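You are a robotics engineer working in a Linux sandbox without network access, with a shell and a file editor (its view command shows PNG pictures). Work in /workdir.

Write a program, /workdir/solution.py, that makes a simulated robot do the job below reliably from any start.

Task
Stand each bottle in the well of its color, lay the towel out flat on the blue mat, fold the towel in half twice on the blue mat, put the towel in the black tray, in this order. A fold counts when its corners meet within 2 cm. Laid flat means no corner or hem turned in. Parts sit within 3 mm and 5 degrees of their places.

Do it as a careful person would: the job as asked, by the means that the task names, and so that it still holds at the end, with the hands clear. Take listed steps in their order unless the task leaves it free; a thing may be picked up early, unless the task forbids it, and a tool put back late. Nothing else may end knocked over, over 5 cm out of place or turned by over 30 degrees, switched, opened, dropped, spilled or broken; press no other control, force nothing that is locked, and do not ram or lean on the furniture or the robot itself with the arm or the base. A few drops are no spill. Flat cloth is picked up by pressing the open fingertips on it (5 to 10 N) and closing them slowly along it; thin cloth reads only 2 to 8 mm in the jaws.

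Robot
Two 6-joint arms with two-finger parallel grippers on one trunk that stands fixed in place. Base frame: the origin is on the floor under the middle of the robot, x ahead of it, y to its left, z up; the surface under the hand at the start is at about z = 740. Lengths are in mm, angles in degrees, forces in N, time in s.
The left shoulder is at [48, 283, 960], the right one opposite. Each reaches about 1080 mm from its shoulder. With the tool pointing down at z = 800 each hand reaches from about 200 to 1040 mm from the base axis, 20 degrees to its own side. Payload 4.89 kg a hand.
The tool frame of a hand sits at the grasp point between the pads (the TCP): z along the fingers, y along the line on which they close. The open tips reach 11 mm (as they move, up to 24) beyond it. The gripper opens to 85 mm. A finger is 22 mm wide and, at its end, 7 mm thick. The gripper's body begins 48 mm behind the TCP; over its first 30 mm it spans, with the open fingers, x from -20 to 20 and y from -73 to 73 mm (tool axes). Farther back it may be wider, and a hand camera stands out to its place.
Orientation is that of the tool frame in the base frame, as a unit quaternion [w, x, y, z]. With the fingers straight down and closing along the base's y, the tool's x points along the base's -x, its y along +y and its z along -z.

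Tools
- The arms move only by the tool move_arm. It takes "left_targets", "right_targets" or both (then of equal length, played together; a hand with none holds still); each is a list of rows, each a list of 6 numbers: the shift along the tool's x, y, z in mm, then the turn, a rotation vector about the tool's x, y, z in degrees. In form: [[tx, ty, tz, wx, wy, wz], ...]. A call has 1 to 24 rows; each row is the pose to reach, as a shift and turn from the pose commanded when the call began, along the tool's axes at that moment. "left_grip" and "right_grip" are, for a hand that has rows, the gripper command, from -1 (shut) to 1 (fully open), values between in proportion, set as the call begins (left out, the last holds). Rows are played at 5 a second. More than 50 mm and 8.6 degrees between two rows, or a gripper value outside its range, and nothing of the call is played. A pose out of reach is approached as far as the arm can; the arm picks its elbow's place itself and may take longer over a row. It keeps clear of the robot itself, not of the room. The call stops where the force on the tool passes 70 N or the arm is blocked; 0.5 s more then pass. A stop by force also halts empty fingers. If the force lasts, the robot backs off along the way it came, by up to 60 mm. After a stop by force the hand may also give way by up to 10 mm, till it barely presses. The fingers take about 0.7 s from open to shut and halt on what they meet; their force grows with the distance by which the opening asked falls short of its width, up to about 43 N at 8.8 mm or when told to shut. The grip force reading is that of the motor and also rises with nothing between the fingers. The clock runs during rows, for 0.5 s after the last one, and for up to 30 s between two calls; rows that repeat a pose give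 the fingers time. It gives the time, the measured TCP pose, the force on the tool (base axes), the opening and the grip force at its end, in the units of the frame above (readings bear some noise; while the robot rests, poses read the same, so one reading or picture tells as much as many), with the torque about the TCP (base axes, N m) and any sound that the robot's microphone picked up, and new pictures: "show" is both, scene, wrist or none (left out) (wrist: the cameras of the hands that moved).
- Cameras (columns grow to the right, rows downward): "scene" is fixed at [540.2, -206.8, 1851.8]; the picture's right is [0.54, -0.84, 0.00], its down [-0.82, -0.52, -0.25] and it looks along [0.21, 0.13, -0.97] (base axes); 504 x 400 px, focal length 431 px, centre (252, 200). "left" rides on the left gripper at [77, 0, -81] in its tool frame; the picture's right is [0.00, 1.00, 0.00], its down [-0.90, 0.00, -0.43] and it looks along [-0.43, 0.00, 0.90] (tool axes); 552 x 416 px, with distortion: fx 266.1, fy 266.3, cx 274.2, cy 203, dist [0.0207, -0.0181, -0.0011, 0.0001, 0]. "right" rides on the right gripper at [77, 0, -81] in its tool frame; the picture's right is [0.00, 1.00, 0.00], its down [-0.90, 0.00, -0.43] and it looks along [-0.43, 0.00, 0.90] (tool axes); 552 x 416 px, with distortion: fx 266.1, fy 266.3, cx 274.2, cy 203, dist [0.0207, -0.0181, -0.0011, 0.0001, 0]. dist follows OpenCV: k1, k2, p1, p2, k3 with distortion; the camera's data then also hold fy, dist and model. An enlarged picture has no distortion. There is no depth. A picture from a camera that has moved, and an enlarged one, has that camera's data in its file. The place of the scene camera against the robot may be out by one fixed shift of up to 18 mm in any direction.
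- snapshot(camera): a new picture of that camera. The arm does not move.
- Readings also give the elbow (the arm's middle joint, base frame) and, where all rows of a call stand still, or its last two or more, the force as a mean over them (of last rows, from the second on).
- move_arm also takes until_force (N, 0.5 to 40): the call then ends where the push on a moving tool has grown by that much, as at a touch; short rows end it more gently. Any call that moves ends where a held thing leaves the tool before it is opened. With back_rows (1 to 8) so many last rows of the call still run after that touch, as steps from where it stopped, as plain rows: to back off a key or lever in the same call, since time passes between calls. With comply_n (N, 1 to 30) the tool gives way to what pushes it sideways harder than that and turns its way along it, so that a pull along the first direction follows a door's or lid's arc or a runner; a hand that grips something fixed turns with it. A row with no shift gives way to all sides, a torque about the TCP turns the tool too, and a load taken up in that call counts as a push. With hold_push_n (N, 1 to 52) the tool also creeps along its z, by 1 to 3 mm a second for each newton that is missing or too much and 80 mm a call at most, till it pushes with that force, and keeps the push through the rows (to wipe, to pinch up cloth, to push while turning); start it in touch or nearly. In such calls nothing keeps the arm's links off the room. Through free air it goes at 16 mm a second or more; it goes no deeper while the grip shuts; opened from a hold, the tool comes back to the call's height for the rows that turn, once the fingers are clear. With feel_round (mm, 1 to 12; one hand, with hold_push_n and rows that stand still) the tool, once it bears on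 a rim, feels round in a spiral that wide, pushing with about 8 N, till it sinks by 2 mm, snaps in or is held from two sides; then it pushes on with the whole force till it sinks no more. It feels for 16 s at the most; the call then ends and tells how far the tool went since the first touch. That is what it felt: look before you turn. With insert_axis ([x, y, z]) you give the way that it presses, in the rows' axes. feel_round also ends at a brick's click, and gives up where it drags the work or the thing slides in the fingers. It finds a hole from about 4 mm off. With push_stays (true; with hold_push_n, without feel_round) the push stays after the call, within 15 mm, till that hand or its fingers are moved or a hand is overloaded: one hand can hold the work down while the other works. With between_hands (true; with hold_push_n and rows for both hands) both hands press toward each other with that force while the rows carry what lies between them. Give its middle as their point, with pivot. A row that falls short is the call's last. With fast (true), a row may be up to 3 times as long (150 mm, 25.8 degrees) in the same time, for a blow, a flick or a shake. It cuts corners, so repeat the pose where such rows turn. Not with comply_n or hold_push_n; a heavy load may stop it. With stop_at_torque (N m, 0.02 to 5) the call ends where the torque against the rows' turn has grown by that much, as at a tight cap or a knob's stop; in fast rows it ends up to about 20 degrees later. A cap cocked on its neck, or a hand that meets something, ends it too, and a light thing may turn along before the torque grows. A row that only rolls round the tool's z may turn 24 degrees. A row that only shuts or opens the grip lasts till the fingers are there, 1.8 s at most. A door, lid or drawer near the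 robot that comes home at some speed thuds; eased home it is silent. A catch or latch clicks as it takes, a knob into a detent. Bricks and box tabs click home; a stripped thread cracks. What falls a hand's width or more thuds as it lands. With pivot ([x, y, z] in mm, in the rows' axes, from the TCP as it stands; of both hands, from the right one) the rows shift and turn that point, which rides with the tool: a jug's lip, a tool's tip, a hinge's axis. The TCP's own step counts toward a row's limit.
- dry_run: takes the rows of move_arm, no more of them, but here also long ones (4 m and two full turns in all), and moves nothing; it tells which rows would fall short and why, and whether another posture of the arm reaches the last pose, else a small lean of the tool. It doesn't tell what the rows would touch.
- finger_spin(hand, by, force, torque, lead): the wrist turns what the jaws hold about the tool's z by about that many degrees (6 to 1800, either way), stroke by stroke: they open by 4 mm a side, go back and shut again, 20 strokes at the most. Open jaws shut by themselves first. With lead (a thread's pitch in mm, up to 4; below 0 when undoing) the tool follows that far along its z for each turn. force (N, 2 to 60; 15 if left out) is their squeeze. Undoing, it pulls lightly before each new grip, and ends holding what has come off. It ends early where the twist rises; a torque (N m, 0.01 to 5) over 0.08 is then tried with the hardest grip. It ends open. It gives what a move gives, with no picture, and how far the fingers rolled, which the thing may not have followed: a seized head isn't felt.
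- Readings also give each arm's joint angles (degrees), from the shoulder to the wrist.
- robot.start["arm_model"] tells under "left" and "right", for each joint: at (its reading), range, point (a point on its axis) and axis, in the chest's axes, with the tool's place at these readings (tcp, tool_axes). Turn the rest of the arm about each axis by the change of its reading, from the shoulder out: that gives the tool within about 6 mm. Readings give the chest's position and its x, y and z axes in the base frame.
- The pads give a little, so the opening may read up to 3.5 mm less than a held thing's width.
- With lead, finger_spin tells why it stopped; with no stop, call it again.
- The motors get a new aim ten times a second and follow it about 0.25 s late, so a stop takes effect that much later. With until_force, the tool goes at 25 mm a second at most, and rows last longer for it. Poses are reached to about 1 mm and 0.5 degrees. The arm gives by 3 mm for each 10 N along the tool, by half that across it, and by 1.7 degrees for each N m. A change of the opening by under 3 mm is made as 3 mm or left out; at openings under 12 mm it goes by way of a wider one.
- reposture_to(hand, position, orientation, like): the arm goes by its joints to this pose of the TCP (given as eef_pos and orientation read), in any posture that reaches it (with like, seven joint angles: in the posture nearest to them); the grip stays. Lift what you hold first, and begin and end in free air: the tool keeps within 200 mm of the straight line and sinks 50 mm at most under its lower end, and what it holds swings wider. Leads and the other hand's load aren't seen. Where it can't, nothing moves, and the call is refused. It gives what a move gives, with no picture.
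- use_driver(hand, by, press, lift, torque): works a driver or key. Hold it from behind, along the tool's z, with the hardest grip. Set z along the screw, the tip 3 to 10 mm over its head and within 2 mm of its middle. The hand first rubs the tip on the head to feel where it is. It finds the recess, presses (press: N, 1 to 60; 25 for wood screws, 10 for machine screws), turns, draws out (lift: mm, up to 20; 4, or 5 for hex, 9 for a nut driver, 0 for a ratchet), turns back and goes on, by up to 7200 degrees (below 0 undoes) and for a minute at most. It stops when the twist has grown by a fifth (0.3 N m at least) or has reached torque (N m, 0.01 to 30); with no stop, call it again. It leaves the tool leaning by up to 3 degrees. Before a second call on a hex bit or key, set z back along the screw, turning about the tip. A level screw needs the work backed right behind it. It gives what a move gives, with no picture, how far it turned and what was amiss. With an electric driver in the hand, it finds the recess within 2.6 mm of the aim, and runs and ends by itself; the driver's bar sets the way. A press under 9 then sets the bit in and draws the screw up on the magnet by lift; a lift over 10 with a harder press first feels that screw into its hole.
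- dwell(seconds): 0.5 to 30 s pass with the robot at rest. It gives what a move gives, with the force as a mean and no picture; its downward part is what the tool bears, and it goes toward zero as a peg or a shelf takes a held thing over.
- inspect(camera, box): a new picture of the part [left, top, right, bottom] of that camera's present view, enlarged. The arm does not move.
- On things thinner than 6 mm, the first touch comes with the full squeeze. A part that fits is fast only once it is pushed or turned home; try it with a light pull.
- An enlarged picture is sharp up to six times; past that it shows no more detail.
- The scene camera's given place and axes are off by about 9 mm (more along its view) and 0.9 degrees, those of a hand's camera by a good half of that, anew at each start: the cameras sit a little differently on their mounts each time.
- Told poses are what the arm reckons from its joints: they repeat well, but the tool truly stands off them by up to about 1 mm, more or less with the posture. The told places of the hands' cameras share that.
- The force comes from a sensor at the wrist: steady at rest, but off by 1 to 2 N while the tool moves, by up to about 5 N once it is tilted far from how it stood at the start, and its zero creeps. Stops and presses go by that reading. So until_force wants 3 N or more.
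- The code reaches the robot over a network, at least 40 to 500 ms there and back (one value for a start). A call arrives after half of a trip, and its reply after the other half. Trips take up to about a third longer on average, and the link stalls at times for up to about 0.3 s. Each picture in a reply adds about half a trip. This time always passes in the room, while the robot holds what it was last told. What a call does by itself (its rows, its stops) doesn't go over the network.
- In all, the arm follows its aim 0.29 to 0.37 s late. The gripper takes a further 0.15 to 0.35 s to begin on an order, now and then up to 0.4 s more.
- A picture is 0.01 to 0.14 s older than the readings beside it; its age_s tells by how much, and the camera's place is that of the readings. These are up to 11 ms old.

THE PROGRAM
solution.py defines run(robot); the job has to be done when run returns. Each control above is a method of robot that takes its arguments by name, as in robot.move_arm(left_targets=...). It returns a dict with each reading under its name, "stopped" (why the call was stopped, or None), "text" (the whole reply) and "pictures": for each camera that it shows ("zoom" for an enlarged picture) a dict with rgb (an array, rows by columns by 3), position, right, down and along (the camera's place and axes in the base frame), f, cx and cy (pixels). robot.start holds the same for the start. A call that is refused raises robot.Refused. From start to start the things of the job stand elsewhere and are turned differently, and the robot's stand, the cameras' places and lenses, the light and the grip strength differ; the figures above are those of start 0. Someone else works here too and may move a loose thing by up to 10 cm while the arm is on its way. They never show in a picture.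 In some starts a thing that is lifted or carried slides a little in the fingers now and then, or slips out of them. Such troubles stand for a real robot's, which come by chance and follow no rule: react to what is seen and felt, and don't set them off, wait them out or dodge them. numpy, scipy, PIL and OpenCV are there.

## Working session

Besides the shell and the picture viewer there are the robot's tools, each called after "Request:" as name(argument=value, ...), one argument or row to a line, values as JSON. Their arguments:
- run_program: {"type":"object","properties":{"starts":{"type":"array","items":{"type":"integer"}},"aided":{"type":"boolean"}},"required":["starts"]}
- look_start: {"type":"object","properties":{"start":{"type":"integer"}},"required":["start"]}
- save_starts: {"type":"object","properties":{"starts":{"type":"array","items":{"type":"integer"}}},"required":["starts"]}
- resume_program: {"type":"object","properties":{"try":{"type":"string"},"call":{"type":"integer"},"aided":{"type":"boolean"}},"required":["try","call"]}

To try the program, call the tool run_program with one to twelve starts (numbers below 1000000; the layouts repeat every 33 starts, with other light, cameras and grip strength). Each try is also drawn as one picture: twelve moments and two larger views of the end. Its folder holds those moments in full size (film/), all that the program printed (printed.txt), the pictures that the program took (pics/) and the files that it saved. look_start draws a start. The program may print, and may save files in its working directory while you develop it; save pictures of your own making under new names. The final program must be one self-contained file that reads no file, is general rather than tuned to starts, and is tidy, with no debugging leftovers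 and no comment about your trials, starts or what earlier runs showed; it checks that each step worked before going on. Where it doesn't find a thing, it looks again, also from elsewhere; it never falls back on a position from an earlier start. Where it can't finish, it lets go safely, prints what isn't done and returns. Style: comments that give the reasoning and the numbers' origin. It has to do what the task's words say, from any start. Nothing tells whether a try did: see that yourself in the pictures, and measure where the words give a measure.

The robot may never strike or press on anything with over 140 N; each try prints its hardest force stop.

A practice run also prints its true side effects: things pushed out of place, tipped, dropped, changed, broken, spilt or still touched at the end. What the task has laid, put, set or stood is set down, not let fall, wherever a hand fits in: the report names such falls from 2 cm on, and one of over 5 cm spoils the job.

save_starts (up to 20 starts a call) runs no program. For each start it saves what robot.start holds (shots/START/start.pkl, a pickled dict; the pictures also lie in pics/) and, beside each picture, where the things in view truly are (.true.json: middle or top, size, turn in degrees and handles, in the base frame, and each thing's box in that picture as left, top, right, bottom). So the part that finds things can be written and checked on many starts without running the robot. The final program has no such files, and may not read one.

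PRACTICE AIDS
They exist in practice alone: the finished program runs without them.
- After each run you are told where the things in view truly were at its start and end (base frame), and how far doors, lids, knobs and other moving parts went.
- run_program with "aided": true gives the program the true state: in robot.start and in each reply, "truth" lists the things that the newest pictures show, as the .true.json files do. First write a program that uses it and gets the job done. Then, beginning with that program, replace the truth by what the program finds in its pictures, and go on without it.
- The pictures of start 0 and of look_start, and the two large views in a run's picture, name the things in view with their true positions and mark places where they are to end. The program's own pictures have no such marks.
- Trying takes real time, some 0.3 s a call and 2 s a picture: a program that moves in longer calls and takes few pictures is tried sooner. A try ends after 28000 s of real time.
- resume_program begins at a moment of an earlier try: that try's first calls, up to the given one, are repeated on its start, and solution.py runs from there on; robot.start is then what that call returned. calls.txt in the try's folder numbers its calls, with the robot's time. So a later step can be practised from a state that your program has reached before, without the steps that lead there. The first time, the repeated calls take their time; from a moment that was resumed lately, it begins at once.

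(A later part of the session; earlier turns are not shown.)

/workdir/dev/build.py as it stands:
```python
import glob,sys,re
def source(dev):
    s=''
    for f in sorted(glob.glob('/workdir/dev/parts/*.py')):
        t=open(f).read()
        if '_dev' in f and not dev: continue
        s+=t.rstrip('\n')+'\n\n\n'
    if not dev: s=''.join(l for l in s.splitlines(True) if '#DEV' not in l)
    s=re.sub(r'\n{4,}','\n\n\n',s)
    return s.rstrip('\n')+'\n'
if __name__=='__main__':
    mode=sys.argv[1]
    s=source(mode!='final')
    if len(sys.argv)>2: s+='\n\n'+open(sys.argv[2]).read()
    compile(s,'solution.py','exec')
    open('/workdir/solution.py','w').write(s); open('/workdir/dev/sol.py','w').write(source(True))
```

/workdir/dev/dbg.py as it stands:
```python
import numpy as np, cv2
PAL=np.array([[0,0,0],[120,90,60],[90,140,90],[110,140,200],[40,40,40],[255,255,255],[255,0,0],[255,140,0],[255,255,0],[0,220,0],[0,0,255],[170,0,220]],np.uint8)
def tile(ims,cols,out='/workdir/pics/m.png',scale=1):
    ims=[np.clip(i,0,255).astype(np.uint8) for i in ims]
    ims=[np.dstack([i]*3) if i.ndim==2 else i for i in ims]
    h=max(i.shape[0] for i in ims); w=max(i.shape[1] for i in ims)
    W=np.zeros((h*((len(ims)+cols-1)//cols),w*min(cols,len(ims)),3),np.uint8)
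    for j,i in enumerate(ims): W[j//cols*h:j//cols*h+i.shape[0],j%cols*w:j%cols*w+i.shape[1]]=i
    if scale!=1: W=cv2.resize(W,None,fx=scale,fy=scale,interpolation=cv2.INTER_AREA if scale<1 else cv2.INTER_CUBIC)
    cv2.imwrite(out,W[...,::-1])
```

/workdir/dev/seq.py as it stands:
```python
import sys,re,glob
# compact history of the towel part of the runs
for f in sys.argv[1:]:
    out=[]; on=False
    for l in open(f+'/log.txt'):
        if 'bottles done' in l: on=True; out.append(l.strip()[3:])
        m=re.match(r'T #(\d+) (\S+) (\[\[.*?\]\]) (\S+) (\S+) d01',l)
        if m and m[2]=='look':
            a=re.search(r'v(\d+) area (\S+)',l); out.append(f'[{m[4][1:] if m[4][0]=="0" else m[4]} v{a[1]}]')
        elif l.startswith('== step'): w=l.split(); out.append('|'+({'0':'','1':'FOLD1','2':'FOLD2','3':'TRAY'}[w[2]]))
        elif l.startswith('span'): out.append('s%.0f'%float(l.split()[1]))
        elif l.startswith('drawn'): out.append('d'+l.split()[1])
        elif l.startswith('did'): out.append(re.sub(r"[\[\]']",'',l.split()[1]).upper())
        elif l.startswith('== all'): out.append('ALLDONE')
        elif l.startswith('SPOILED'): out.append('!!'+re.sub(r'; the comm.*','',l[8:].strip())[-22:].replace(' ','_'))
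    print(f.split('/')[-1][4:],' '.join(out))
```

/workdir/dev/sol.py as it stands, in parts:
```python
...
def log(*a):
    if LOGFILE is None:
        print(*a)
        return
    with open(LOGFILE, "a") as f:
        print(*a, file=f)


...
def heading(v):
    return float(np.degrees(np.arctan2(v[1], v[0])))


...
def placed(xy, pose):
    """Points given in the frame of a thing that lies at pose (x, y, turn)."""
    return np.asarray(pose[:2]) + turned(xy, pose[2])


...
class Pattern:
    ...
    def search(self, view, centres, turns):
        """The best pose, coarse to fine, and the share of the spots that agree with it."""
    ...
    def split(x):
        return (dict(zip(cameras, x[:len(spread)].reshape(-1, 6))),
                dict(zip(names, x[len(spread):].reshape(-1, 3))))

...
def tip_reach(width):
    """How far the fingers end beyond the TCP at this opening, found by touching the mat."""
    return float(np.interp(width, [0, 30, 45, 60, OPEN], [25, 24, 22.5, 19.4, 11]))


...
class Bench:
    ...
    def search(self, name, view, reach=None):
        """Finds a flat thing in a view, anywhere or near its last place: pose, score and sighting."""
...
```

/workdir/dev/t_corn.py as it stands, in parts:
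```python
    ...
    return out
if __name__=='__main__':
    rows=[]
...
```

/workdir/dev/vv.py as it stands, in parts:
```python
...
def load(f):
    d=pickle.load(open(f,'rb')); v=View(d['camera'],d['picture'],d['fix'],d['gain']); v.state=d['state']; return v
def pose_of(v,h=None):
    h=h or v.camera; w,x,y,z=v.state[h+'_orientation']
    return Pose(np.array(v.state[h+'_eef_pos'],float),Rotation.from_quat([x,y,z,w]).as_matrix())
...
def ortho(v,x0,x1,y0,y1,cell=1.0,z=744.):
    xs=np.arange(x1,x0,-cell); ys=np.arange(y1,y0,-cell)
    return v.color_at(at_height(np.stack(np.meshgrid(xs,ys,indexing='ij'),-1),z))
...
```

```bash
cd /workdir/dev; python3 seq.py ../runs/039_start*; grep -n "== step 1" ../runs/039_start4/log.txt; awk '/== step 1/{f=1} f' ../runs/039_start4/log.txt | grep -v "^  \[#" | cut -c1-260 | head -70
```

```text
start0 bottles done [] #93 [.27 v49] | [.39 v52] d347 [.42 v55] d444 s458 [.49 v58] !!ld_thing_left_the_tool [.54 v61] | [.45 v64] d347 [.47 v67] d451 s460 [.5 v70] s308 HEAP [.8 v73] | LAY [.91 v77] | !!gers_closed_on_nothing [.85 v81] | !!ld_thing_left_the_tool [.79 v85] | [.48 v88] d433 s453 [.5 v91] s327 HEAP [.8 v94] | LAY [.88 v98] | !!ld_thing_left_the_tool [.27 v102] | [.26 v105] d377 [.31 v108] d366 [.3 v111] d374 [.44 v114] d444 s447 [.51 v117]
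start11 bottles done [] #76 [.25 v38] | [.41 v41] d398 [.45 v44] d438 s449 [.51 v47] s321 HEAP [.78 v50] | LAY [.86 v54] | !!gers_closed_on_nothing [.83 v58] | s334 TURN [.74 v62] | !!ld_thing_left_the_tool [.35 v66] | [.43 v69] d312 [.38 v72] d410 [.35 v75] d419 [.37 v78] d438 s440 [.44 v81] s344 HEAP [.69 v84] | [.45 v87] d442 s446 [.47 v90] s305 HEAP [.64 v93] | [.34 v96] d423 s418 [.47 v99] s293 HEAP
start12 bottles done [] #74 [.27 v38] | [.4 v41] d434 s475 [.43 v44] s330 HEAP [.85 v47] | LAY [.87 v51] | !!gers_closed_on_nothing [.84 v55] | !!gers_closed_on_nothing [.8 v59] | [.46 v62] d431 s452 [.5 v65] s316 HEAP [.83 v68] | !!out_of_reach [.55 v72] | [.41 v75] d427 s426 [.48 v78] !!ld_thing_left_the_tool [.3 v81] | [.44 v84] d438 s451 [.48 v87] s337 HEAP [.4 v90] | !!nd_nothing_to_press_on [.4 v93] | !!nd_nothing_to_press_on [.4 v96] | !!nd_nothing_to_press_on [.4 v99] | !!topped_on_its_way_down [.4 v102] | !!topped_on_its_way_down [.4 v105] | !!nd_nothing_to_press_on [.4 v108] | !!nd_nothing_to_press_on [.4 v111] | !!topped_on_its_way_down [.4 v114] |
start15 bottles done [10] #153 [.27 v120] | [.44 v123] d399 [.5 v126] d441 s460 [.54 v129] s320 HEAP [.78 v132] | !!ld_thing_left_the_tool [.32 v136] | [.34 v139] d391 [.41 v142] d451 s458 [.41 v145] !!ld_thing_left_the_tool [.48 v148] | [.52 v151] d438 s456 [.53 v154] s317 HEAP [.87 v157] | LAY [.88 v161] | !!gers_closed_on_nothing [.83 v165] | [.43 v168] d452 s456 [.48 v171] !!ld_thing_left_the_tool [.54 v174] | [.36 v177] d335
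start16 bottles done [] #81 [.28 v40] | [.41 v43] d377 [.49 v46] d403 [.42 v49] d416 [.41 v52] d412 s443 [.45 v55] s316 HEAP [.78 v58] | LAY [.85 v62] | s333 TURN [.82 v66] | LAY [.86 v70] | s348 [.7 v74] !!no_free_corner_shows [.7 v76] | [.35 v79] d421 [.37 v82] d391 [.41 v85] d432 s437 [.33 v88] s278 HEAP [.53 v91] | [.43 v94] d440 s459 [.45 v97] !!ipped_from_the_fingers
start18 bottles done [] #90 [.28 v40] | [.28 v43] d296 [.41 v46] d446 s456 [.48 v49] !!ld_thing_left_the_tool [.55 v52] | [.44 v55] d441 s452 [.49 v58] s307 HEAP [.79 v61] | LAY [.9 v65] | LAY [.88 v69] | WIPE [.96 v71] | !!ld_thing_left_the_tool [.88 v75] | LAY [.87 v79] | !!gers_closed_on_nothing [.82 v83] | [.43 v86] d448 s455 [.49 v89] s293 HEAP [.72 v92] | LAY [.88 v96] | !!gers_closed_on_nothing [.83 v100] | s302 TURN [.69 v104] | LAY [.86 v108] |
start19 bottles done [] #79 [.25 v38] | [.38 v41] d376 [.44 v44] d437 s467 [.49 v47] s322 HEAP [.81 v50] | LAY [.88 v54] | LAY [.79 v58] | !!ipped_from_the_fingers [.31 v62] | [.44 v65] d454 s457 [.48 v68] s336 HEAP [.77 v71] | LAY [.87 v75] | s338 TURN [.87 v79] | LAY [.87 v83] | s328 TURN [.82 v87] | LAY [.87 v91] | [.37 v94] d425 s435 [.34 v97] !!ld_thing_left_the_tool [.23 v100] | [.41 v103] d440 s443 [.44 v106] !!ld_thing_left_the_tool
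start2 bottles done [] #152 [.27 v70] | [.39 v73] d340 [.42 v76] d435 s442 [.49 v79] s301 HEAP [.87 v82] | LAY [.87 v86] | !!gers_closed_on_nothing [.86 v90] | !!ld_thing_left_the_tool [.77 v94] | LAY [.87 v98] | [.46 v101] d444 s452 [.52 v104] s334 HEAP [.76 v107] | !!ld_thing_left_the_tool [.31 v111] | [.33 v114] d372 [.33 v117] d435 s434 [.45 v120] !!ld_thing_left_the_tool [.48 v123] | [.28 v126] d332 [.36 v129] d370 [.42 v132] d459 s460 [.47 v135] !!ld_thing_left_the_tool
start4 bottles done [] #77 [.28 v38] | [.37 v41] d380 [.48 v44] d426 s435 [.53 v47] s339 HEAP [.84 v50] | LAY [.93 v54] | WIPE [.93 v56] | WIPE [.94 v58] | LAY [.91 v62] | !!gers_closed_on_nothing [.87 v66] | !!ld_thing_left_the_tool [.82 v70] | LAY [.88 v74] | [.33 v77] d416 [.38 v80] d436 s478 [.48 v83] s337 HEAP [.81 v86] | LAY [.92 v90] | WIPE [.97 v92] |FOLD1 [.51 v98] |FOLD2 [.25 v102] |TRAY [.26 v105] [.26 v107] | HEAP [.15 v113] | [.13 v116] !!towel_did_not_hang_out [.15 v119] |
start5 bottles done [] #73 [.3 v38] | [.41 v41] d425 s444 [.5 v44] s333 HEAP [.78 v47] | LAY [.93 v51] | WIPE [.93 v53] | WIPE [.93 v55] | LAY [.88 v59] | !!ld_thing_left_the_tool [.82 v63] | [.43 v66] d435 s442 [.49 v69] s321 HEAP [.76 v72] | LAY [.86 v76] | !!gers_closed_on_nothing [.84 v80] | !!ld_thing_left_the_tool [.78 v84] | [.51 v87] d446 s445 [.5 v90] s314 HEAP [.85 v93] | LAY [.86 v97] | LAY [.85 v101] | !!gers_closed_on_nothing [.83 v105] | LAY [.81 v109] | !!gers_closed_on_nothing [.78 v113] |
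start8 bottles done [] #75 [.27 v38] | [.31 v41] d416 [.38 v44] d412 [.34 v47] d425 s431 [.41 v50] !!ld_thing_left_the_tool [.56 v53] | [.37 v56] d453 s458 [.47 v59] s307 HEAP [.77 v62] | [.4 v65] d430 s438 [.46 v68] s281 HEAP [.77 v71] | LAY [.87 v75] | s342 TURN [.82 v79] | LAY [.84 v83] | LAY [.8 v87] | !!gers_closed_on_nothing [.77 v91] | [.47 v94] d439 s454 [.51 v97] s318 HEAP [.73 v100] | LAY [.89 v104] | WIPE [.91 v106] | LAY
start9 bottles done [] #66 [.25 v36] | [.4 v39] d379 [.39 v42] d421 [.54 v45] d432 s451 [.5 v48] s300 HEAP [.8 v51] | LAY [.9 v55] | WIPE [.91 v57] | LAY [.8 v61] | !!gers_closed_on_nothing [.78 v65] | s328 TURN [.8 v69] | LAY [.87 v73] | LAY [.74 v77] | [.55 v80] d438 s444 [.5 v83] s315 HEAP [.82 v86] | LAY [.88 v90] | LAY [.74 v94] | !!ld_thing_left_the_tool [.67 v98] | [.52 v101] d433 s448 [.5 v104] s312 HEAP [.83 v107] | LAY
528:== step 1 Hem.fold #330
== step 1 Hem.fold #330
  view 93 left
near look left [658.9 192.3] 1.0 -> (array([659.4, 193. ]), 88, 1.0)
  view 94 right
near look right [ 655.9 -199.9] 1.0 -> (array([ 655.6, -198.7]), 94, 1.0)
T #340 flipped [[656, -201, 747], [878, -198, 752], [884, 194, 766], [649, 190, 747]] 0.81 785.0 d01 222 d23 236 d03 391 d12 392 max 456
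  view 95 left
near look left [652.9 193.5] 1.0 -> (array([650.1, 189. ]), 103, 1.0)
  view 96 right
near look right [ 652.9 -202.5] 1.0 -> (array([ 655.6, -201. ]), 99, 1.0)
  view 97 scene
  view 98 scene
T #352 look [[656, -201, 746], [708, -180, 744], [686, 188, 745], [649, 191, 750]] 0.51 775.0 d01 56 d23 37 d03 392 d12 369 max 392 v98 area 0.501 open 1.00 [720.8  -6.3   0.9] [152.5 397.7] [146.2 392.5] [(798, -204, 0.0), (793, 194, 0.0), (648, 189, 1.0), (6
measures [4.5 1.7] [-1.8 -3.5] 1.001
== step 2 Folder.fold #352
fold plan [0, 9, 4, 8, 20, 24, 24, 28]
  view 99 right
confirm [4.3 4.5]
  view 100 right
ledge 0.26 17.5 0.167
ledge 0.289 17.25 0.18
T #354 strip [[656, -201, 746], [708, -180, 744], [686, 188, 745], [649, 191, 750]] 0.51 775.0 d01 56 d23 37 d03 392 d12 369 max 392 -3.5 [17.5, 17.25]
T #362 pinched [[656, -188, 746], [708, -168, 744], [677, 169, 746], [643, 170, 749]] 0.45 777.0 d01 56 d23 34 d03 358 d12 338 max 358
T #364 hanging [[655, 156, 770], [703, 173, 781], [686, 198, 772], [652, 198, 772]] 0.09 967.0 d01 52 d23 34 d03 42 d12 32 max 58
T #366 down [[666, 119, 743], [696, 93, 756], [703, 127, 772], [659, 120, 763]] 0.24 786.0 d01 42 d23 45 d03 21 d12 38 max 48
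  view 101 scene
  view 102 scene
T #372 look [[666, 119, 743], [696, 93, 756], [701, 128, 772], [659, 120, 764]] 0.25 785.0 d01 42 d23 43 d03 22 d12 39 max 46 v102 area 0.242 open 1.00 [726.5  24.9  -1.7] [151.3 200.6] [143.7 191.1] [(799, -76, 0.1), (805, 122, 0.1), (663, 119, 0.9), (655, -7
measures [3.3 2.6] [-4.3 -6.9] 0.969
== step 3 Folder.put_in_tray #372
  view 103 right
confirm [5.3 4.8]
T #380 scooped [[666, 119, 743], [696, 96, 754], [689, 119, 770], [660, 122, 767]] 0.24 785.0 d01 39 d23 29 d03 25 d12 29 max 46
  view 104 right
tray [ 954.8 -406.6    5.5] [ 960.8 -412.6    5.2] 0.8596491228070176 58 ([954.0, -403.0, 744.0], -85.0, None)
T #383 over the tray [[874, -274, 773], [918, -264, 789], [915, -252, 782], [872, -253, 775]] 0.08 978.0 d01 48 d23 44 d03 21 d12 14 max 49
T #386 in the tray [[869, -329, 745], [904, -388, 759], [928, -316, 747], [866, -324, 749]] 0.24 777.0 d01 70 d23 63 d03 7 d12 77 max 77
  view 105 right
T #390 look [[869, -330, 745], [904, -389, 759], [928, -317, 747], [866, -325, 749]] 0.26 766.0 d01 70 d23 63 d03 7 d12 77 max 77 v105 area 0.286 open 0.01 [ 949.1 -413.4    7.5] [166.6 217.2] [157.3 206.3] [(1045, -503, 0.0), (1009, -296, 0.0), (858, -317, 0.
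measures [18.6 19.2] [9.3 8.3] 1.145
  view 106 scene
  view 107 scene
  view 108 right
  view 109 left
  view 110 left
  view 111 right
T #399 look [[869, -330, 745], [904, -389, 759], [928, -317, 747], [866, -325, 749]] 0.26 766.0 d01 70 d23 63 d03 7 d12 77 max 77 v107 area 0.284 open 0.00 [ 949.6 -417.3    6.9] [163.4 220.1] [152.8 204.2] [(1044, -509, 0.0), (1011, -313, 0.0), (860, -324, 0.
== step 0 TowelJob.flatten #399
did heap
  view 112 scene
  view 113 scene
T #414 look [[683, 89, 743], [678, 95, 756], [731, 115, 743], [676, 111, 743]] 0.15 815.0 d01 15 d23 55 d03 23 d12 58 max 58 v113 area 0.139 open 1.00 [740.7  84.3  21.2] [154.4 126.9] [110.5 102.7] [(747, 18, 0.2), (834, 67, 0.2), (796, 150, 0.0), (658, 121, 
== step 0 TowelJob.flatten #414
  view 114 left
near look left [658.3 121.3] 1.0 -> (array([660.2, 122.6]), 90, 0.73)
  view 115 scene
  view 116 scene
T #427 look [[725, 413, 755], [769, 403, 758], [754, 368, 741], [727, 421, 743]] 0.13 795.0 d01 45 d23 60 d03 15 d12 42 max 60 v116 area 0.145 open 0.51 [760.6 371.2  10.4] [133.3 205.3] [ 69.5 138. ] [(833, 330, 0.0), (813, 368, 0.0), (788, 397, 0.1), (817, 4
SPOILED the towel did not hang out
  view 117 scene
  view 118 scene
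  view 119 left
T #433 look [[724, 411, 754], [767, 397, 764], [755, 368, 741], [726, 421, 741]] 0.15 789.0 d01 46 d23 60 d03 17 d12 39 max 60 v119 area 0.141 open 1.00 [758.4 349.9  31.9] [127.3 151. ] [ 89.9 113. ] [(743, 259, 0.1), (840, 339, 0.0), (773, 448, 0.6), (728, 4
== step 0 TowelJob.flatten #433
```

```bash
cd /workdir/dev; grep -E "^  \[#(77|100|125|140|200|330) " ../runs/039_start4/log.txt | cut -c1-40; for r in ../runs/0[0-3][0-9]_start0; do echo $(basename $r) $(wc -l < $r/calls.txt) $(head -c 300 $r/calls.txt | head -1 | cut -c1-80) "|" $(grep -h "^T " $r/log.txt 2>/dev/null | tail -1 | cut -c1-150); done; nproc; ls; awk '/^  \[#33[0-9] /||/^  \[#34[0-9] /||/^  \[#35[01] /' ../runs/039_start4/log.txt | cut -c1-330
```

```text
  [#77 215.8s/299] R[ 743.3 -436.8 1009.
  [#100 272.2s/475] L[732.9  62.  766.8]
  [#125 334.6s/703] R[832.3   1.6 764.9]
  [#140 375.0s/835] L[751.2 197.4 834.6]
  [#200 509.1s/1243] L[919.1 162.5 833.5
003_start0 10 1 2.1 s move_arm |
004_start0 10 1 2.5 s move_arm |
005_start0 8 1 2.3 s move_arm |
006_start0 5 1 3.5 s move_arm |
007_start0 178 1 3.5 s move_arm |
008_start0 72 1 3.5 s move_arm |
009_start0 87 1 3.5 s move_arm |
010_start0 108 1 3.5 s move_arm |
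011_start0 109 1 3.5 s move_arm |
012_start0 125 1 3.5 s move_arm |
013_start0 129 1 3.5 s move_arm |
014_start0 154 1 3.5 s move_arm |
015_start0 155 1 3.5 s move_arm |
016_start0 168 1 3.5 s move_arm |
017_start0 183 1 3.5 s move_arm |
018_start0 167 1 3.5 s move_arm |
019_start0 173 1 3.5 s move_arm |
020_start0 177 1 3.5 s move_arm |
021_start0 174 1 3.5 s move_arm |
022_start0 164 1 3.5 s move_arm |
023_start0 187 1 3.5 s move_arm |
024_start0 178 1 3.5 s move_arm |
025_start0 178 1 3.5 s move_arm |
026_start0 180 1 3.5 s move_arm |
027_start0 176 1 3.5 s move_arm |
028_start0 180 1 3.5 s move_arm |
029_start0 176 1 3.5 s move_arm |
030_start0 176 1 3.5 s move_arm |
031_start0 176 1 3.5 s move_arm |
032_start0 178 1 3.5 s move_arm |
033_start0 178 1 3.5 s move_arm |
034_start0 202 1 3.5 s move_arm |
035_start0 203 1 3.5 s move_arm |
036_start0 199 1 3.5 s move_arm |
037_start0 153 1 3.5 s move_arm |
038_start0 379 1 3.5 s move_arm | T #372 look [[668, -143, 759], [812, 67, 759], [730, 242, 749], [719, 140, 744]] 0.37 782.0 d01 255 d23 103 d03 288 d12 194 max 390 v134 area 0.480 op
039_start0 408 1 3.5 s move_arm | T #405 look [[674, 333, 751], [844, 125, 769], [655, -178, 770], [839, 7, 743]] 0.51 781.0 d01 269 d23 262 d03 365 d12 357 max 512 v117 area 0.450 ope
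2
__pycache__
bseq.py
build.py
cal.pkl
claims
col.py
col2.py
crop.py
dbg.py
fake.py
gather.py
lg.sh
lib0.py
mk.sh
mont.py
old
parts
pinches.py
r1.py
r_all.py
r_bottles.py
r_fold2.py
r_tray_cross.py
rect.py
seq.py
show.sh
sol.py
t2.py
t3.py
t_cal.py
t_col.py
t_corn.py
t_fake.py
t_out.py
views.py
vv.py
xp.py
  [#331 813.7s/2178] L[690.2 178.5 835.6] e[-1.7 -0.8  0.5] F[ 0.  -0.2  0.2] w48.4 R[ 690.8 -191.7  835.5] e[ 1.5 -0.8  0.4] F[ 0.1 -1.1 -0.2] w48.1 {'left_grip': 0.13, 'right_grip': 0.13} 
  [#332 815.8s/2181] L[692.9 178.  766.3] e[ 0.3 -0.2 -0.8] F[0.  0.4 0.4] w48.4 R[ 689.8 -189.8  767.4] e[0.5 0.1 0.3] F[ 0.5 -0.6  0.5] w48.1  
  [#333 818.3s/2188] L[693.3 177.9 765.3] e[ 0.4 -0.1 -1. ] F[-0.1  0.8  8.7] w48.4 T[11.4 14.7  2.1] lev0.24 R[ 690.2 -189.9  764.6] e[ 0.4 -0.1 -2.8] F[-1.7 -1.5  9.2] w48.4 T[17.7  9.4 -0.9] lev0.24 {'hold_push_n': 8.0} 
  [#334 819.8s/2193] L[693.2 177.8 767.2] e[-0.1 -0.1  1.9] F[-1.5 -1.6  8.3] w36.0 T[4.  0.9 0. ] lev0.16 R[ 689.8 -189.5  766.2] e[-0.4  0.4  1.6] F[-0.3 -0.1  8.6] w36.4 T[14.5 14.9  2.1] lev0.40 {'hold_push_n': 8.0, 'left_grip': -0.15, 'right_grip': -0.15} 
  [#335 821.3s/2199] L[692.9 177.7 768. ] e[-0.3 -0.1  0.8] F[-0.6 -1.6  7.4] w24.8 T[ 6.9 -2.2 -1. ] lev-0.08 R[ 690.  -189.3  767.2] e[0.2 0.2 1. ] F[-0.2  0.   8.5] w25.2 T[ 6.1 13.2 -0.9] lev0.37 {'hold_push_n': 8.0, 'left_grip': -0.44, 'right_grip': -0.44} 
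  [#336 822.9s/2205] L[693.2 177.7 768.3] e[0.3 0.  0.3] F[-0.9 -1.3  7.8] w14.0 T[-0.9  5.  -4. ] lev0.08 R[ 690.2 -189.5  767.7] e[ 0.2 -0.2  0.5] F[0.  0.4 7.9] w12.4 T[ 3.7 10.6 -1.9] lev0.48 {'hold_push_n': 8.0, 'left_grip': -0.72, 'right_grip': -0.72} 
  [#337 828.6s/2226] L[693.1 177.9 768.3] e[-0.1  0.2  0. ] F[-0.9 -1.5  7.2] w5.6 T[ 6.   0.9 -3. ] lev0.32 R[ 689.9 -189.1  767.5] e[-0.3  0.4 -0.2] F[0.4 0.3 8. ] w2.3 T[ 6.3  8.2 -2.9] lev0.56 {'hold_push_n': 8.0, 'left_grip': -1.0, 'right_grip': -1.0} 
  [#338 833.6s/2246] L[ 624.5  177.8 1048.8] e[ 1.6 -0.7 -3.2] F[-0.2 -0.5 -0.5] w2.3 R[ 624.2 -187.9 1049.2] e[ 1.3 -0.4 -2.8] F[ 0.6 -0.4 -0.5] w2.3  
  [#339 838.5s/2266] L[884.3 178.  794.5] e[-0.6 -0.5 -0.5] F[-0.6 -0.2 -0.6] w2.3 R[ 884.9 -186.4  794.5] e[-0.   1.1 -0.5] F[ 0.  -0.5  0.3] w2.3  
  [#341 842.2s/2282] L[761.7 178.8 835.8] e[0.8 0.3 0.8] F[ 1.   0.2 -0.7] w2.3 R[ 760.8 -188.2  834.5] e[-0.1 -0.7 -0.5] F[ 0.4  0.  -0.1] w2.3  
  [#342 845.5s/2295] L[713.  174.8 773.9] e[-0.1 -0.2  0.9] F[-0.9  0.9  2.5] w2.3 R[ 719.7 -186.8  776.3] e[1.1 0.2 3.3] F[ 1.8 -1.8  7.1] w2.3  
  [#343 847.1s/2300] L[712.9 174.9 773.4] e[-0.1  0.1 -0.5] F[-0.3  0.8  2.7] w2.3 T[-2. -4.  2.] lev0.00 R[ 719.2 -186.9  777.1] e[-0.5 -0.1  0.8] F[ 1.  -1.3  4.4] w2.3 T[-2.  17.   6.1] lev0.41 {'hold_push_n': 4.0} 
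  [#344 848.6s/2306] L[712.9 174.7 772.8] e[ 0.  -0.2 -0.6] F[-0.5  0.8  3.3] w2.3 T[-4. -3.  1.] lev0.00 R[ 719.2 -186.9  777.2] e[0.  0.  0.1] F[ 1.1 -1.2  4.5] w2.3 T[-0.  16.   6.1] lev0.41 {'hold_push_n': 4.0} 
  [#345 850.4s/2313] L[706.1 174.5 772. ] e[ 0.2 -0.2 -0.8] F[ 0.5 -0.1  0.2] w12.4 T[6. 3. 1.] lev0.00 R[ 711.8 -186.9  775.4] e[-0.4  0.  -1.8] F[ 0.  -0.9  0.3] w12.4 T[ 2. 14. -0.] lev-0.08 {'hold_push_n': 4.0, 'left_grip': -0.72, 'right_grip': -0.72} 
  [#346 852.2s/2319] L[699.4 175.2 769.4] e[ 0.4  0.5 -2.6] F[ 1.2 -0.1  1.9] w23.6 T[ 9. -1.  3.] lev0.16 R[ 705.  -187.2  772.5] e[-0.3 -0.3 -2.9] F[ 0.3 -0.5  0.3] w24.5 T[ 5.   8.  -0.9] lev0.41 {'hold_push_n': 4.0, 'left_grip': -0.44, 'right_grip': -0.44} 
  [#347 853.4s/2323] L[691.8 174.5 768.1] e[-0.2 -0.2 -1.3] F[0.7 0.7 1.7] w36.0 T[-8.  4. -1.] lev0.24 R[ 698.4 -186.9  769.8] e[ 0.1  0.  -2.7] F[ 0.9 -0.7  0.3] w36.4 T[13.  10.   1.1] lev0.41 {'hold_push_n': 4.0, 'left_grip': -0.15, 'right_grip': -0.15} 
  [#348 855.2s/2329] L[684.6 174.6 766.9] e[-0.5 -0.1 -1.2] F[ 1.  -0.6  1.5] w48.1 T[0. 7. 2.] lev-0.16 R[ 691.4 -186.8  766.7] e[ 0.   0.1 -3.1] F[ 1.1 -0.2  0.5] w48.4 T[14.   4.   1.1] lev0.41 {'hold_push_n': 4.0, 'left_grip': 0.13, 'right_grip': 0.13} 
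  [#349 856.9s/2333] L[685.  175.4 836.5] e[ 0.2  0.6 -0.4] F[ 0.1  0.4 -0.8] w48.1 R[ 690.3 -187.3  836.6] e[-0.6 -0.2 -0.1] F[ 0.4 -0.6  0.1] w48.4  
  [#350 861.3s/2337] L[469.8 519.5 999.8] e[-0.2 -0.5 -0.2] F[-0.3 -0.5 -0.5] w48.1 R[ 470.5 -519.7 1001. ] e[0.5 0.3 1. ] F[ 0.8 -0.5  0. ] w48.4  
```

```bash
cd /workdir/runs; for r in 009 010 011 012 013 014 015 016 017 018 019 020 021 022 023 024 025 026 027 028 029 030 031 032 033 034 035 036 037; do echo "$r $(grep -m1 -o '^  \[#[0-9]*' ${r}_start0/log.txt 2>/dev/null) $(awk '/^def run\(robot\)/{n=NR} {a[NR]=$0} END{for(i=n+1;i<=n+2;i++) printf "%s ", a[i]}' ${r}_start0/solution.py | cut -c1-170) | $(tail -2 ${r}_start0/printed.txt | tr '\n' ' ' | cut -c1-120)"; done
```

```text
009      body, bench = resume(robot, 0)     mx, my, _ = bench.poses["mat"]  | 
010      body, bench = resume(robot, 0)     L, R = body.arms["left"], body.arms["right"]  | 
011      body, bench = resume(robot, 0)     L, R = body.arms["left"], body.arms["right"]  | 
012      body, bench = resume(robot, 0)     L, R = body.arms["left"], body.arms["right"]  | 
013      body, bench = resume(robot, 0)     L, R = body.arms["left"], body.arms["right"]  | 
014      body, bench = resume(robot, 0)     L, R = body.arms["left"], body.arms["right"]  | 
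015      body, bench = resume(robot, 0)     L, R = body.arms["left"], body.arms["right"]  | 
016      body, bench = resume(robot, 0)     L, R = body.arms["left"], body.arms["right"]  | 
017      body, bench = resume(robot, 0)     mx, my, _ = bench.poses["mat"]  | 
018      body, bench = resume(robot, 0)     mx, my, _ = bench.poses["mat"]  | 
019      body, bench = resume(robot, 0)     mx, my, _ = bench.poses["mat"]  | 
020      body, bench = resume(robot, 0)     mx, my, _ = bench.poses["mat"]  | 
021      body, bench = resume(robot, 0)     mx, my, _ = bench.poses["mat"]  | 
022      body, bench = resume(robot, 0)     k = claim(4); log("variant", k, _time.time())  | 
023      body, bench = resume(robot, 0)     k = claim(4); log("variant", k, _time.time())  | 
024      body, bench = resume(robot, 0)     k = claim(4); log("variant", k)  | 
025      body, bench = resume(robot, 0)     k = claim(4); log("variant", k)  | 
026      body, bench = resume(robot, 0)     k = claim(4); log("variant", k)  | 
027      body, bench = resume(robot, 0)     k = claim(4); log("variant", k)  | 
028      body, bench = resume(robot, 0)     k = claim(4); log("variant", k)  | 
029      body, bench = resume(robot, 0)     k = claim(4); log("variant", k)  | 
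030      body, bench = resume(robot, 0)     k = claim(4); log("variant", k)  | 
031      body, bench = resume(robot, 0)     k = claim(4); log("variant", k)  | 
032      body, bench = resume(robot, 0)     k = claim(4); log("variant", k)  | 
033      body, bench = resume(robot, 0)     k = claim(4); log("variant", k)  | 
034      body, bench = resume(robot, 0)     k = claim(4); log("variant", k)  | 
035      body, bench = resume(robot, 0)     k = claim(4); log("variant", k)  | 
036      body, bench = resume(robot, 0)     k = claim(4); log("variant", k)  | 
037      body, bench = resume(robot, "008_start0", 152)     job = TowelJob(bench); job.tried = 2; MAX_STEPS[0] = 2  |        ^^^^ TypeError: __bool__ should return bool, returned numpy.bool 
```

```bash
cd /workdir/dev; python3 views.py 4 039s4:90 039s4:92 039s4:98 039s4:102 039s12:51 039s0:77 039s11:54 039s2:86
```

```text
(no output)
```

View /workdir/pics/m.png

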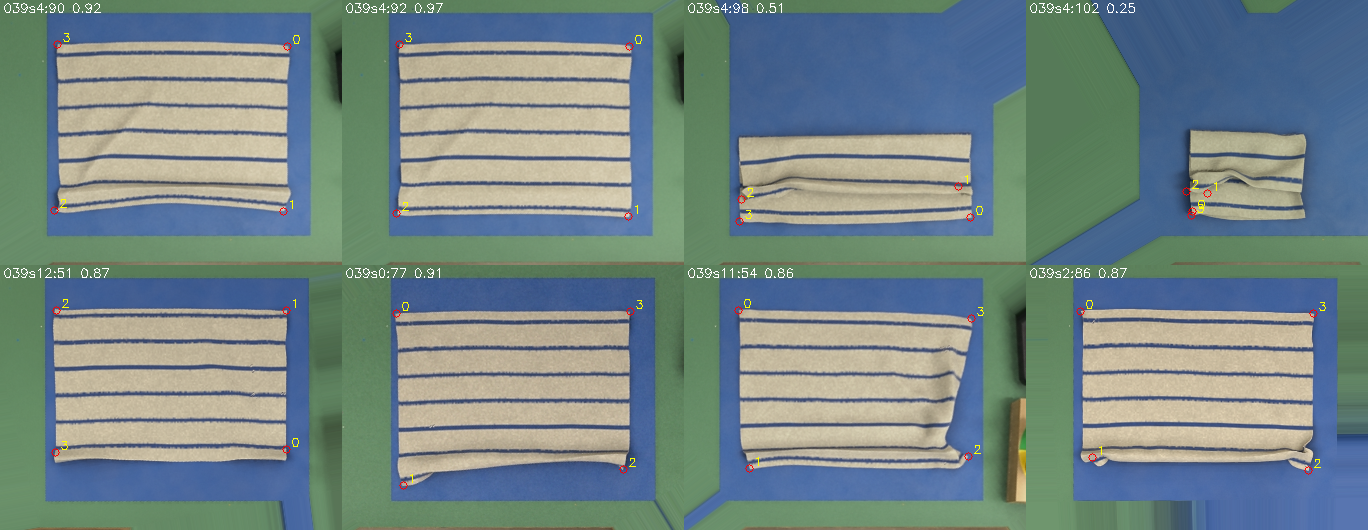

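```bash
cd /workdir/runs; for r in 014 015 016 017 018 019 020 021 025 026 028 031 032 033 034 035 036; do echo "== $r"; grep -v "^  \[\|^  view" ${r}_start0/log.txt | cut -c1-170 | tail -4; done; ls 036_start0; cat 036_start0/printed.txt | head
```

```text
== 014
TRUTH wiped [[662, -222, 744], [954, -215, 743], [946, 179, 743], [652, 169, 743]] 0.98 751.0
TRUTH lifted [[643, -128, 744], [941, -127, 743], [934, -5, 743], [643, -45, 744]] 0.28 933.0
TRUTH down [[643, -127, 743], [941, -127, 743], [934, -5, 743], [642, -49, 743]] 0.27 932.0
TRUTH released [[636, -130, 743], [932, -124, 743], [930, -7, 743], [638, -47, 743]] 0.32 797.0
== 015
[np.True_, np.True_, np.True_, np.True_]
TRUTH lifted [[653, -74, 776], [947, -77, 777], [951, -61, 771], [656, -68, 774]] 0.07 972.0
TRUTH down [[649, -39, 745], [947, -42, 747], [949, -41, 746], [653, -38, 743]] 0.48 772.0
TRUTH released [[650, -39, 745], [947, -42, 747], [949, -41, 746], [653, -38, 744]] 0.51 754.0
== 016
TRUTH lifted [[830, -98, 782], [866, -98, 784], [917, -32, 750], [760, 10, 745]] 0.17 928.0
TRUTH released [[828, -91, 743], [829, -100, 743], [892, -19, 746], [761, 9, 743]] 0.29 783.0
== 017
A overhang, flat, 12 N 2.9
TRUTH dragged [[651, -40, 745], [916, -59, 743], [949, -41, 747], [653, -38, 744]] 0.51 762.0
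B exposed strip 7.5
B exposed strip 2.0
== 018
TRUTH fold 1 [[655, -50, 743], [951, -46, 754], [947, -47, 747], [655, -34, 743]] 0.51 759.0
hem [801.  -40.5]
TRUTH lifted [[881, -116, 787], [897, -129, 802], [947, -47, 748], [655, -35, 745]] 0.33 927.0
TRUTH released [[817, -114, 764], [827, -127, 768], [947, -47, 748], [655, -35, 745]] 0.36 778.0
== 019
TRUTH dragged [[653, -38, 745], [942, -40, 747], [949, -41, 746], [653, -38, 743]] 0.52 758.0
TRUTH lifted [[837, -97, 785], [881, -101, 796], [848, -112, 780], [837, -106, 782]] 0.1 929.0
TRUTH released [[809, -96, 750], [823, -98, 755], [832, -110, 749], [824, -98, 743]] 0.26 773.0
== 020
FT 2 w 0 l [-1.  -0.9 -6.7 -5.1 19.   0.3] lev0.40 z768.6 w0.0 r [-0.3  4.4 -7.5 -7.7  2.   6.2] lev0.25 z769.5 w0.0
FT 2 up l [-0.5 -0.1  0.7 -0.5  8.   2.1] lev0.14 z770.4 w0.0 r [ 0.1  0.2 -0.   2.7 -3.   2.3] lev0.09 z771.3 w0.0
TRUTH FT [[661, -221, 743], [943, -212, 743], [931, 180, 743], [663, 165, 743]] 0.94 758.0
TRUTH FT [[661, -221, 743], [945, -212, 743], [931, 180, 744], [663, 165, 743]] 0.94 758.0
== 021
TRUTH FT [[708, -221, 743], [947, -211, 744], [929, 182, 743], [696, 168, 743]] 0.86 766.0
TRUTH FT [[688, -221, 743], [947, -211, 744], [929, 181, 743], [678, 167, 743]] 0.88 764.0
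TRUTH FT [[684, -222, 744], [911, -207, 743], [882, 181, 743], [678, 167, 743]] 0.8 766.0
TRUTH FT [[684, -222, 744], [927, -206, 743], [913, 183, 743], [678, 167, 743]] 0.82 767.0
== 025
TRUTH pinched [[670, -35, 745], [926, -22, 744], [945, -19, 746], [661, -33, 745]] 0.46 773.0
TRUTH lifted [[782, -32, 777], [819, -28, 778], [887, 47, 745], [708, 40, 745]] 0.21 925.0
TRUTH down [[769, -25, 743], [850, -8, 743], [888, 49, 745], [713, 49, 745]] 0.29 788.0
TRUTH released [[769, -25, 743], [850, -8, 743], [888, 49, 744], [713, 49, 745]] 0.3 788.0
== 026
right [0.9 0.1 1.1]
TRUTH pinched [[673, -39, 745], [929, -38, 745], [942, -39, 745], [655, -35, 745]] 0.43 780.0
TRUTH lifted [[797, -35, 776], [819, -24, 778], [859, 36, 743], [723, 63, 745]] 0.17 924.0
TRUTH released [[779, -26, 743], [799, 1, 743], [860, 38, 743], [743, 59, 744]] 0.29 783.0
== 028
right [ 0.4 -0.2  1.5]
TRUTH pinched [[671, -41, 746], [911, -42, 746], [923, -46, 745], [672, -43, 745]] 0.42 777.0
TRUTH lifted [[770, -35, 787], [823, -40, 797], [820, -41, 776], [783, -34, 775]] 0.1 932.0
TRUTH released [[772, -37, 751], [801, -41, 743], [776, -37, 743], [771, -33, 749]] 0.27 767.0
== 031
right [ 0.9 -1.1  1.8]
TRUTH pinched [[677, -44, 744], [914, -36, 745], [913, -49, 746], [681, -47, 744]] 0.39 790.0
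TRUTH lifted [[773, -31, 789], [818, -34, 797], [817, -46, 790], [788, -35, 783]] 0.11 935.0
TRUTH released [[786, -43, 744], [817, -31, 744], [798, -45, 743], [785, -38, 743]] 0.25 777.0
== 032
TRUTH pinched [[672, -42, 745], [926, -40, 746], [932, -43, 744], [673, -43, 744]] 0.42 792.0
TRUTH lifted [[799, -32, 774], [824, -24, 780], [824, -29, 778], [801, -34, 773]] 0.11 923.0
TRUTH down [[737, -37, 745], [751, -29, 743], [746, -25, 744], [739, -39, 744]] 0.24 792.0
TRUTH released [[740, -41, 745], [752, -29, 743], [747, -25, 744], [741, -41, 743]] 0.26 773.0
== 033
TRUTH pinched [[673, -42, 745], [925, -43, 746], [932, -44, 744], [674, -44, 745]] 0.44 774.0
TRUTH lifted [[789, -36, 777], [814, -38, 781], [808, -44, 773], [790, -39, 774]] 0.09 925.0
TRUTH down [[671, -36, 750], [693, -38, 744], [668, -45, 743], [666, -39, 749]] 0.24 789.0
TRUTH released [[672, -36, 750], [693, -38, 744], [669, -44, 743], [668, -39, 749]] 0.27 762.0
== 034
TRUTH turned [[842, 50, 751], [844, 67, 743], [848, 68, 744], [838, 61, 749]] 0.22 801.0
TRUTH at rim [[864, -183, 748], [871, -166, 743], [874, -167, 745], [863, -172, 748]] 0.21 815.0
TRUTH in [[820, -395, 756], [828, -375, 745], [832, -377, 747], [821, -381, 751]] 0.22 791.0
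TRUTH released [[819, -395, 756], [828, -375, 745], [832, -376, 747], [822, -380, 751]] 0.25 778.0
== 035
TRUTH hanging [[871, -95, 829], [897, -115, 805], [893, -113, 808], [879, -96, 812]] 0.1 982.0
TRUTH at rim [[868, -182, 743], [898, -166, 743], [895, -165, 743], [878, -167, 748]] 0.19 813.0
TRUTH in [[823, -392, 755], [844, -370, 747], [843, -373, 748], [833, -375, 754]] 0.21 791.0
TRUTH released [[823, -391, 754], [844, -370, 746], [843, -372, 748], [833, -374, 753]] 0.23 791.0
== 036
TRUTH pinched [[732, -24, 745], [752, -28, 743], [746, -25, 744], [740, -39, 745]] 0.24 788.0
TRUTH curve [[777, 230, 743], [871, 104, 744], [859, 110, 745], [786, 195, 744]] 0.28 781.0
TRUTH end [[807, 361, 742], [926, 258, 742], [913, 262, 743], [822, 329, 742]] 0.29 772.0
TRUTH released [[807, 360, 743], [926, 258, 742], [913, 262, 743], [823, 328, 742]] 0.29 771.0
calls.txt
film
film.png
log.txt
pics
printed.txt
solution.py
v001.pkl
v002.pkl
v003.pkl
v004.pkl
v005.pkl
```

```bash
cd /workdir/dev; cat > pinches.py <<'EOF'
# all corner pinches of some runs: near view with the fingers' footprints, final width and whether it slipped at once
import sys,re
from vv import *
def pinches(run):
    L=open(f'../runs/{run}/log.txt').read().split('\n'); out=[]
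    for i,l in enumerate(L):
        if l.startswith('near look'):
            hand=l.split()[2]; H=hand[0].upper()
            n=int([x for x in L[max(0,i-3):i] if x.strip().startswith('view') and hand in x][-1].split()[1])
            rest=[]
            for x in L[i+1:]:
                if x.startswith('  [#'): 
                    rest.append(x)
                    if 'hold_push_n' not in x and len(rest)>1: break
                if x.startswith('SPOILED'): break
            if len(rest)<4 or not any("_grip': -1.0" in r for r in rest): continue
            g=lambda x:(np.array(re.search(H+r'\[([^\]]*)\]',x)[1].split(),float),float(re.search(H+r'\[.*? w([\d.]+)',x)[1]))
            try: ws=[g(r)[1] for r in rest]
            except TypeError: continue
            k=[j for j,r in enumerate(rest) if "_grip': -1.0" in r][0]
            p,_=g(rest[1]); w=ws[k]; w2=ws[min(k+1,len(ws)-1)]
            out.append(dict(run=run,n=n,hand=hand,p=p,w=w,w2=w2,w0=ws[0],slip=(w<0.7 or w2<0.7),call=re.search(r'#(\d+)',rest[1])[1],ws=ws,zs=[g(r)[0][2] for r in rest]))
    return out
def picture(d,R=70,cell=0.75):
    v=load(f"../runs/{d['run']}/v{d['n']:03d}.pkl"); ax=pose_of(v).axes; p=d['p']+ax[:,2]*tip_reach(d['w0']); yaw=heading(-ax[:,0])
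    im=np.clip(ortho(v,p[0]-R,p[0]+R,p[1]-R,p[1]+R,cell,745.),0,255).astype(np.uint8).copy()
    px=lambda q:(int(round((p[1]+R-q[1])/cell)),int(round((p[0]+R-q[0])/cell)))
    h=d['w0']/2
    for s in(-1,1):
        q=placed(np.array([[-11,h*s],[11,h*s],[11,(h+7)*s],[-11,(h+7)*s]]),(p[0],p[1],yaw))
        cv2.polylines(im,[np.array([px(x) for x in q])],True,(255,0,0),1)
    cv2.putText(im,f"{d['run'][9:]}#{d['call']}{d['hand'][0]} w{d['w']}>{d['w2']} t{np.degrees(np.arccos(-ax[2,2])):.0f}",(2,11),0,0.38,(255,255,0),1)
    return im
if __name__=='__main__':
    P=[d for r in sorted(glob.glob('../runs/'+sys.argv[1]+'_start*')) for d in pinches(r.split('/')[-1])]
    for lo,hi in((0,52),(52,99)):
        Q=[d for d in P if lo<d['w0']<hi]
        print(lo,len(Q),'pinches; slips',sum(d['slip'] for d in Q),np.histogram([d['w'] for d in Q],[-1,0.1,1,2,3,4,5,7,10,30])[0])
    bad=[d for d in P if d['slip']]
    good=[d for d in P if not d['slip'] and d['w']>2.0][::17]
    tile([picture(d) for d in bad[::2][:21]+good[:14]],7)
EOF
python3 pinches.py 039
```

```text
0 92 pinches; slips 1 [ 0  0  0 41 31  9  3  8  0]
52 219 pinches; slips 31 [14  3  9 57 39 55 33  5  4]
```

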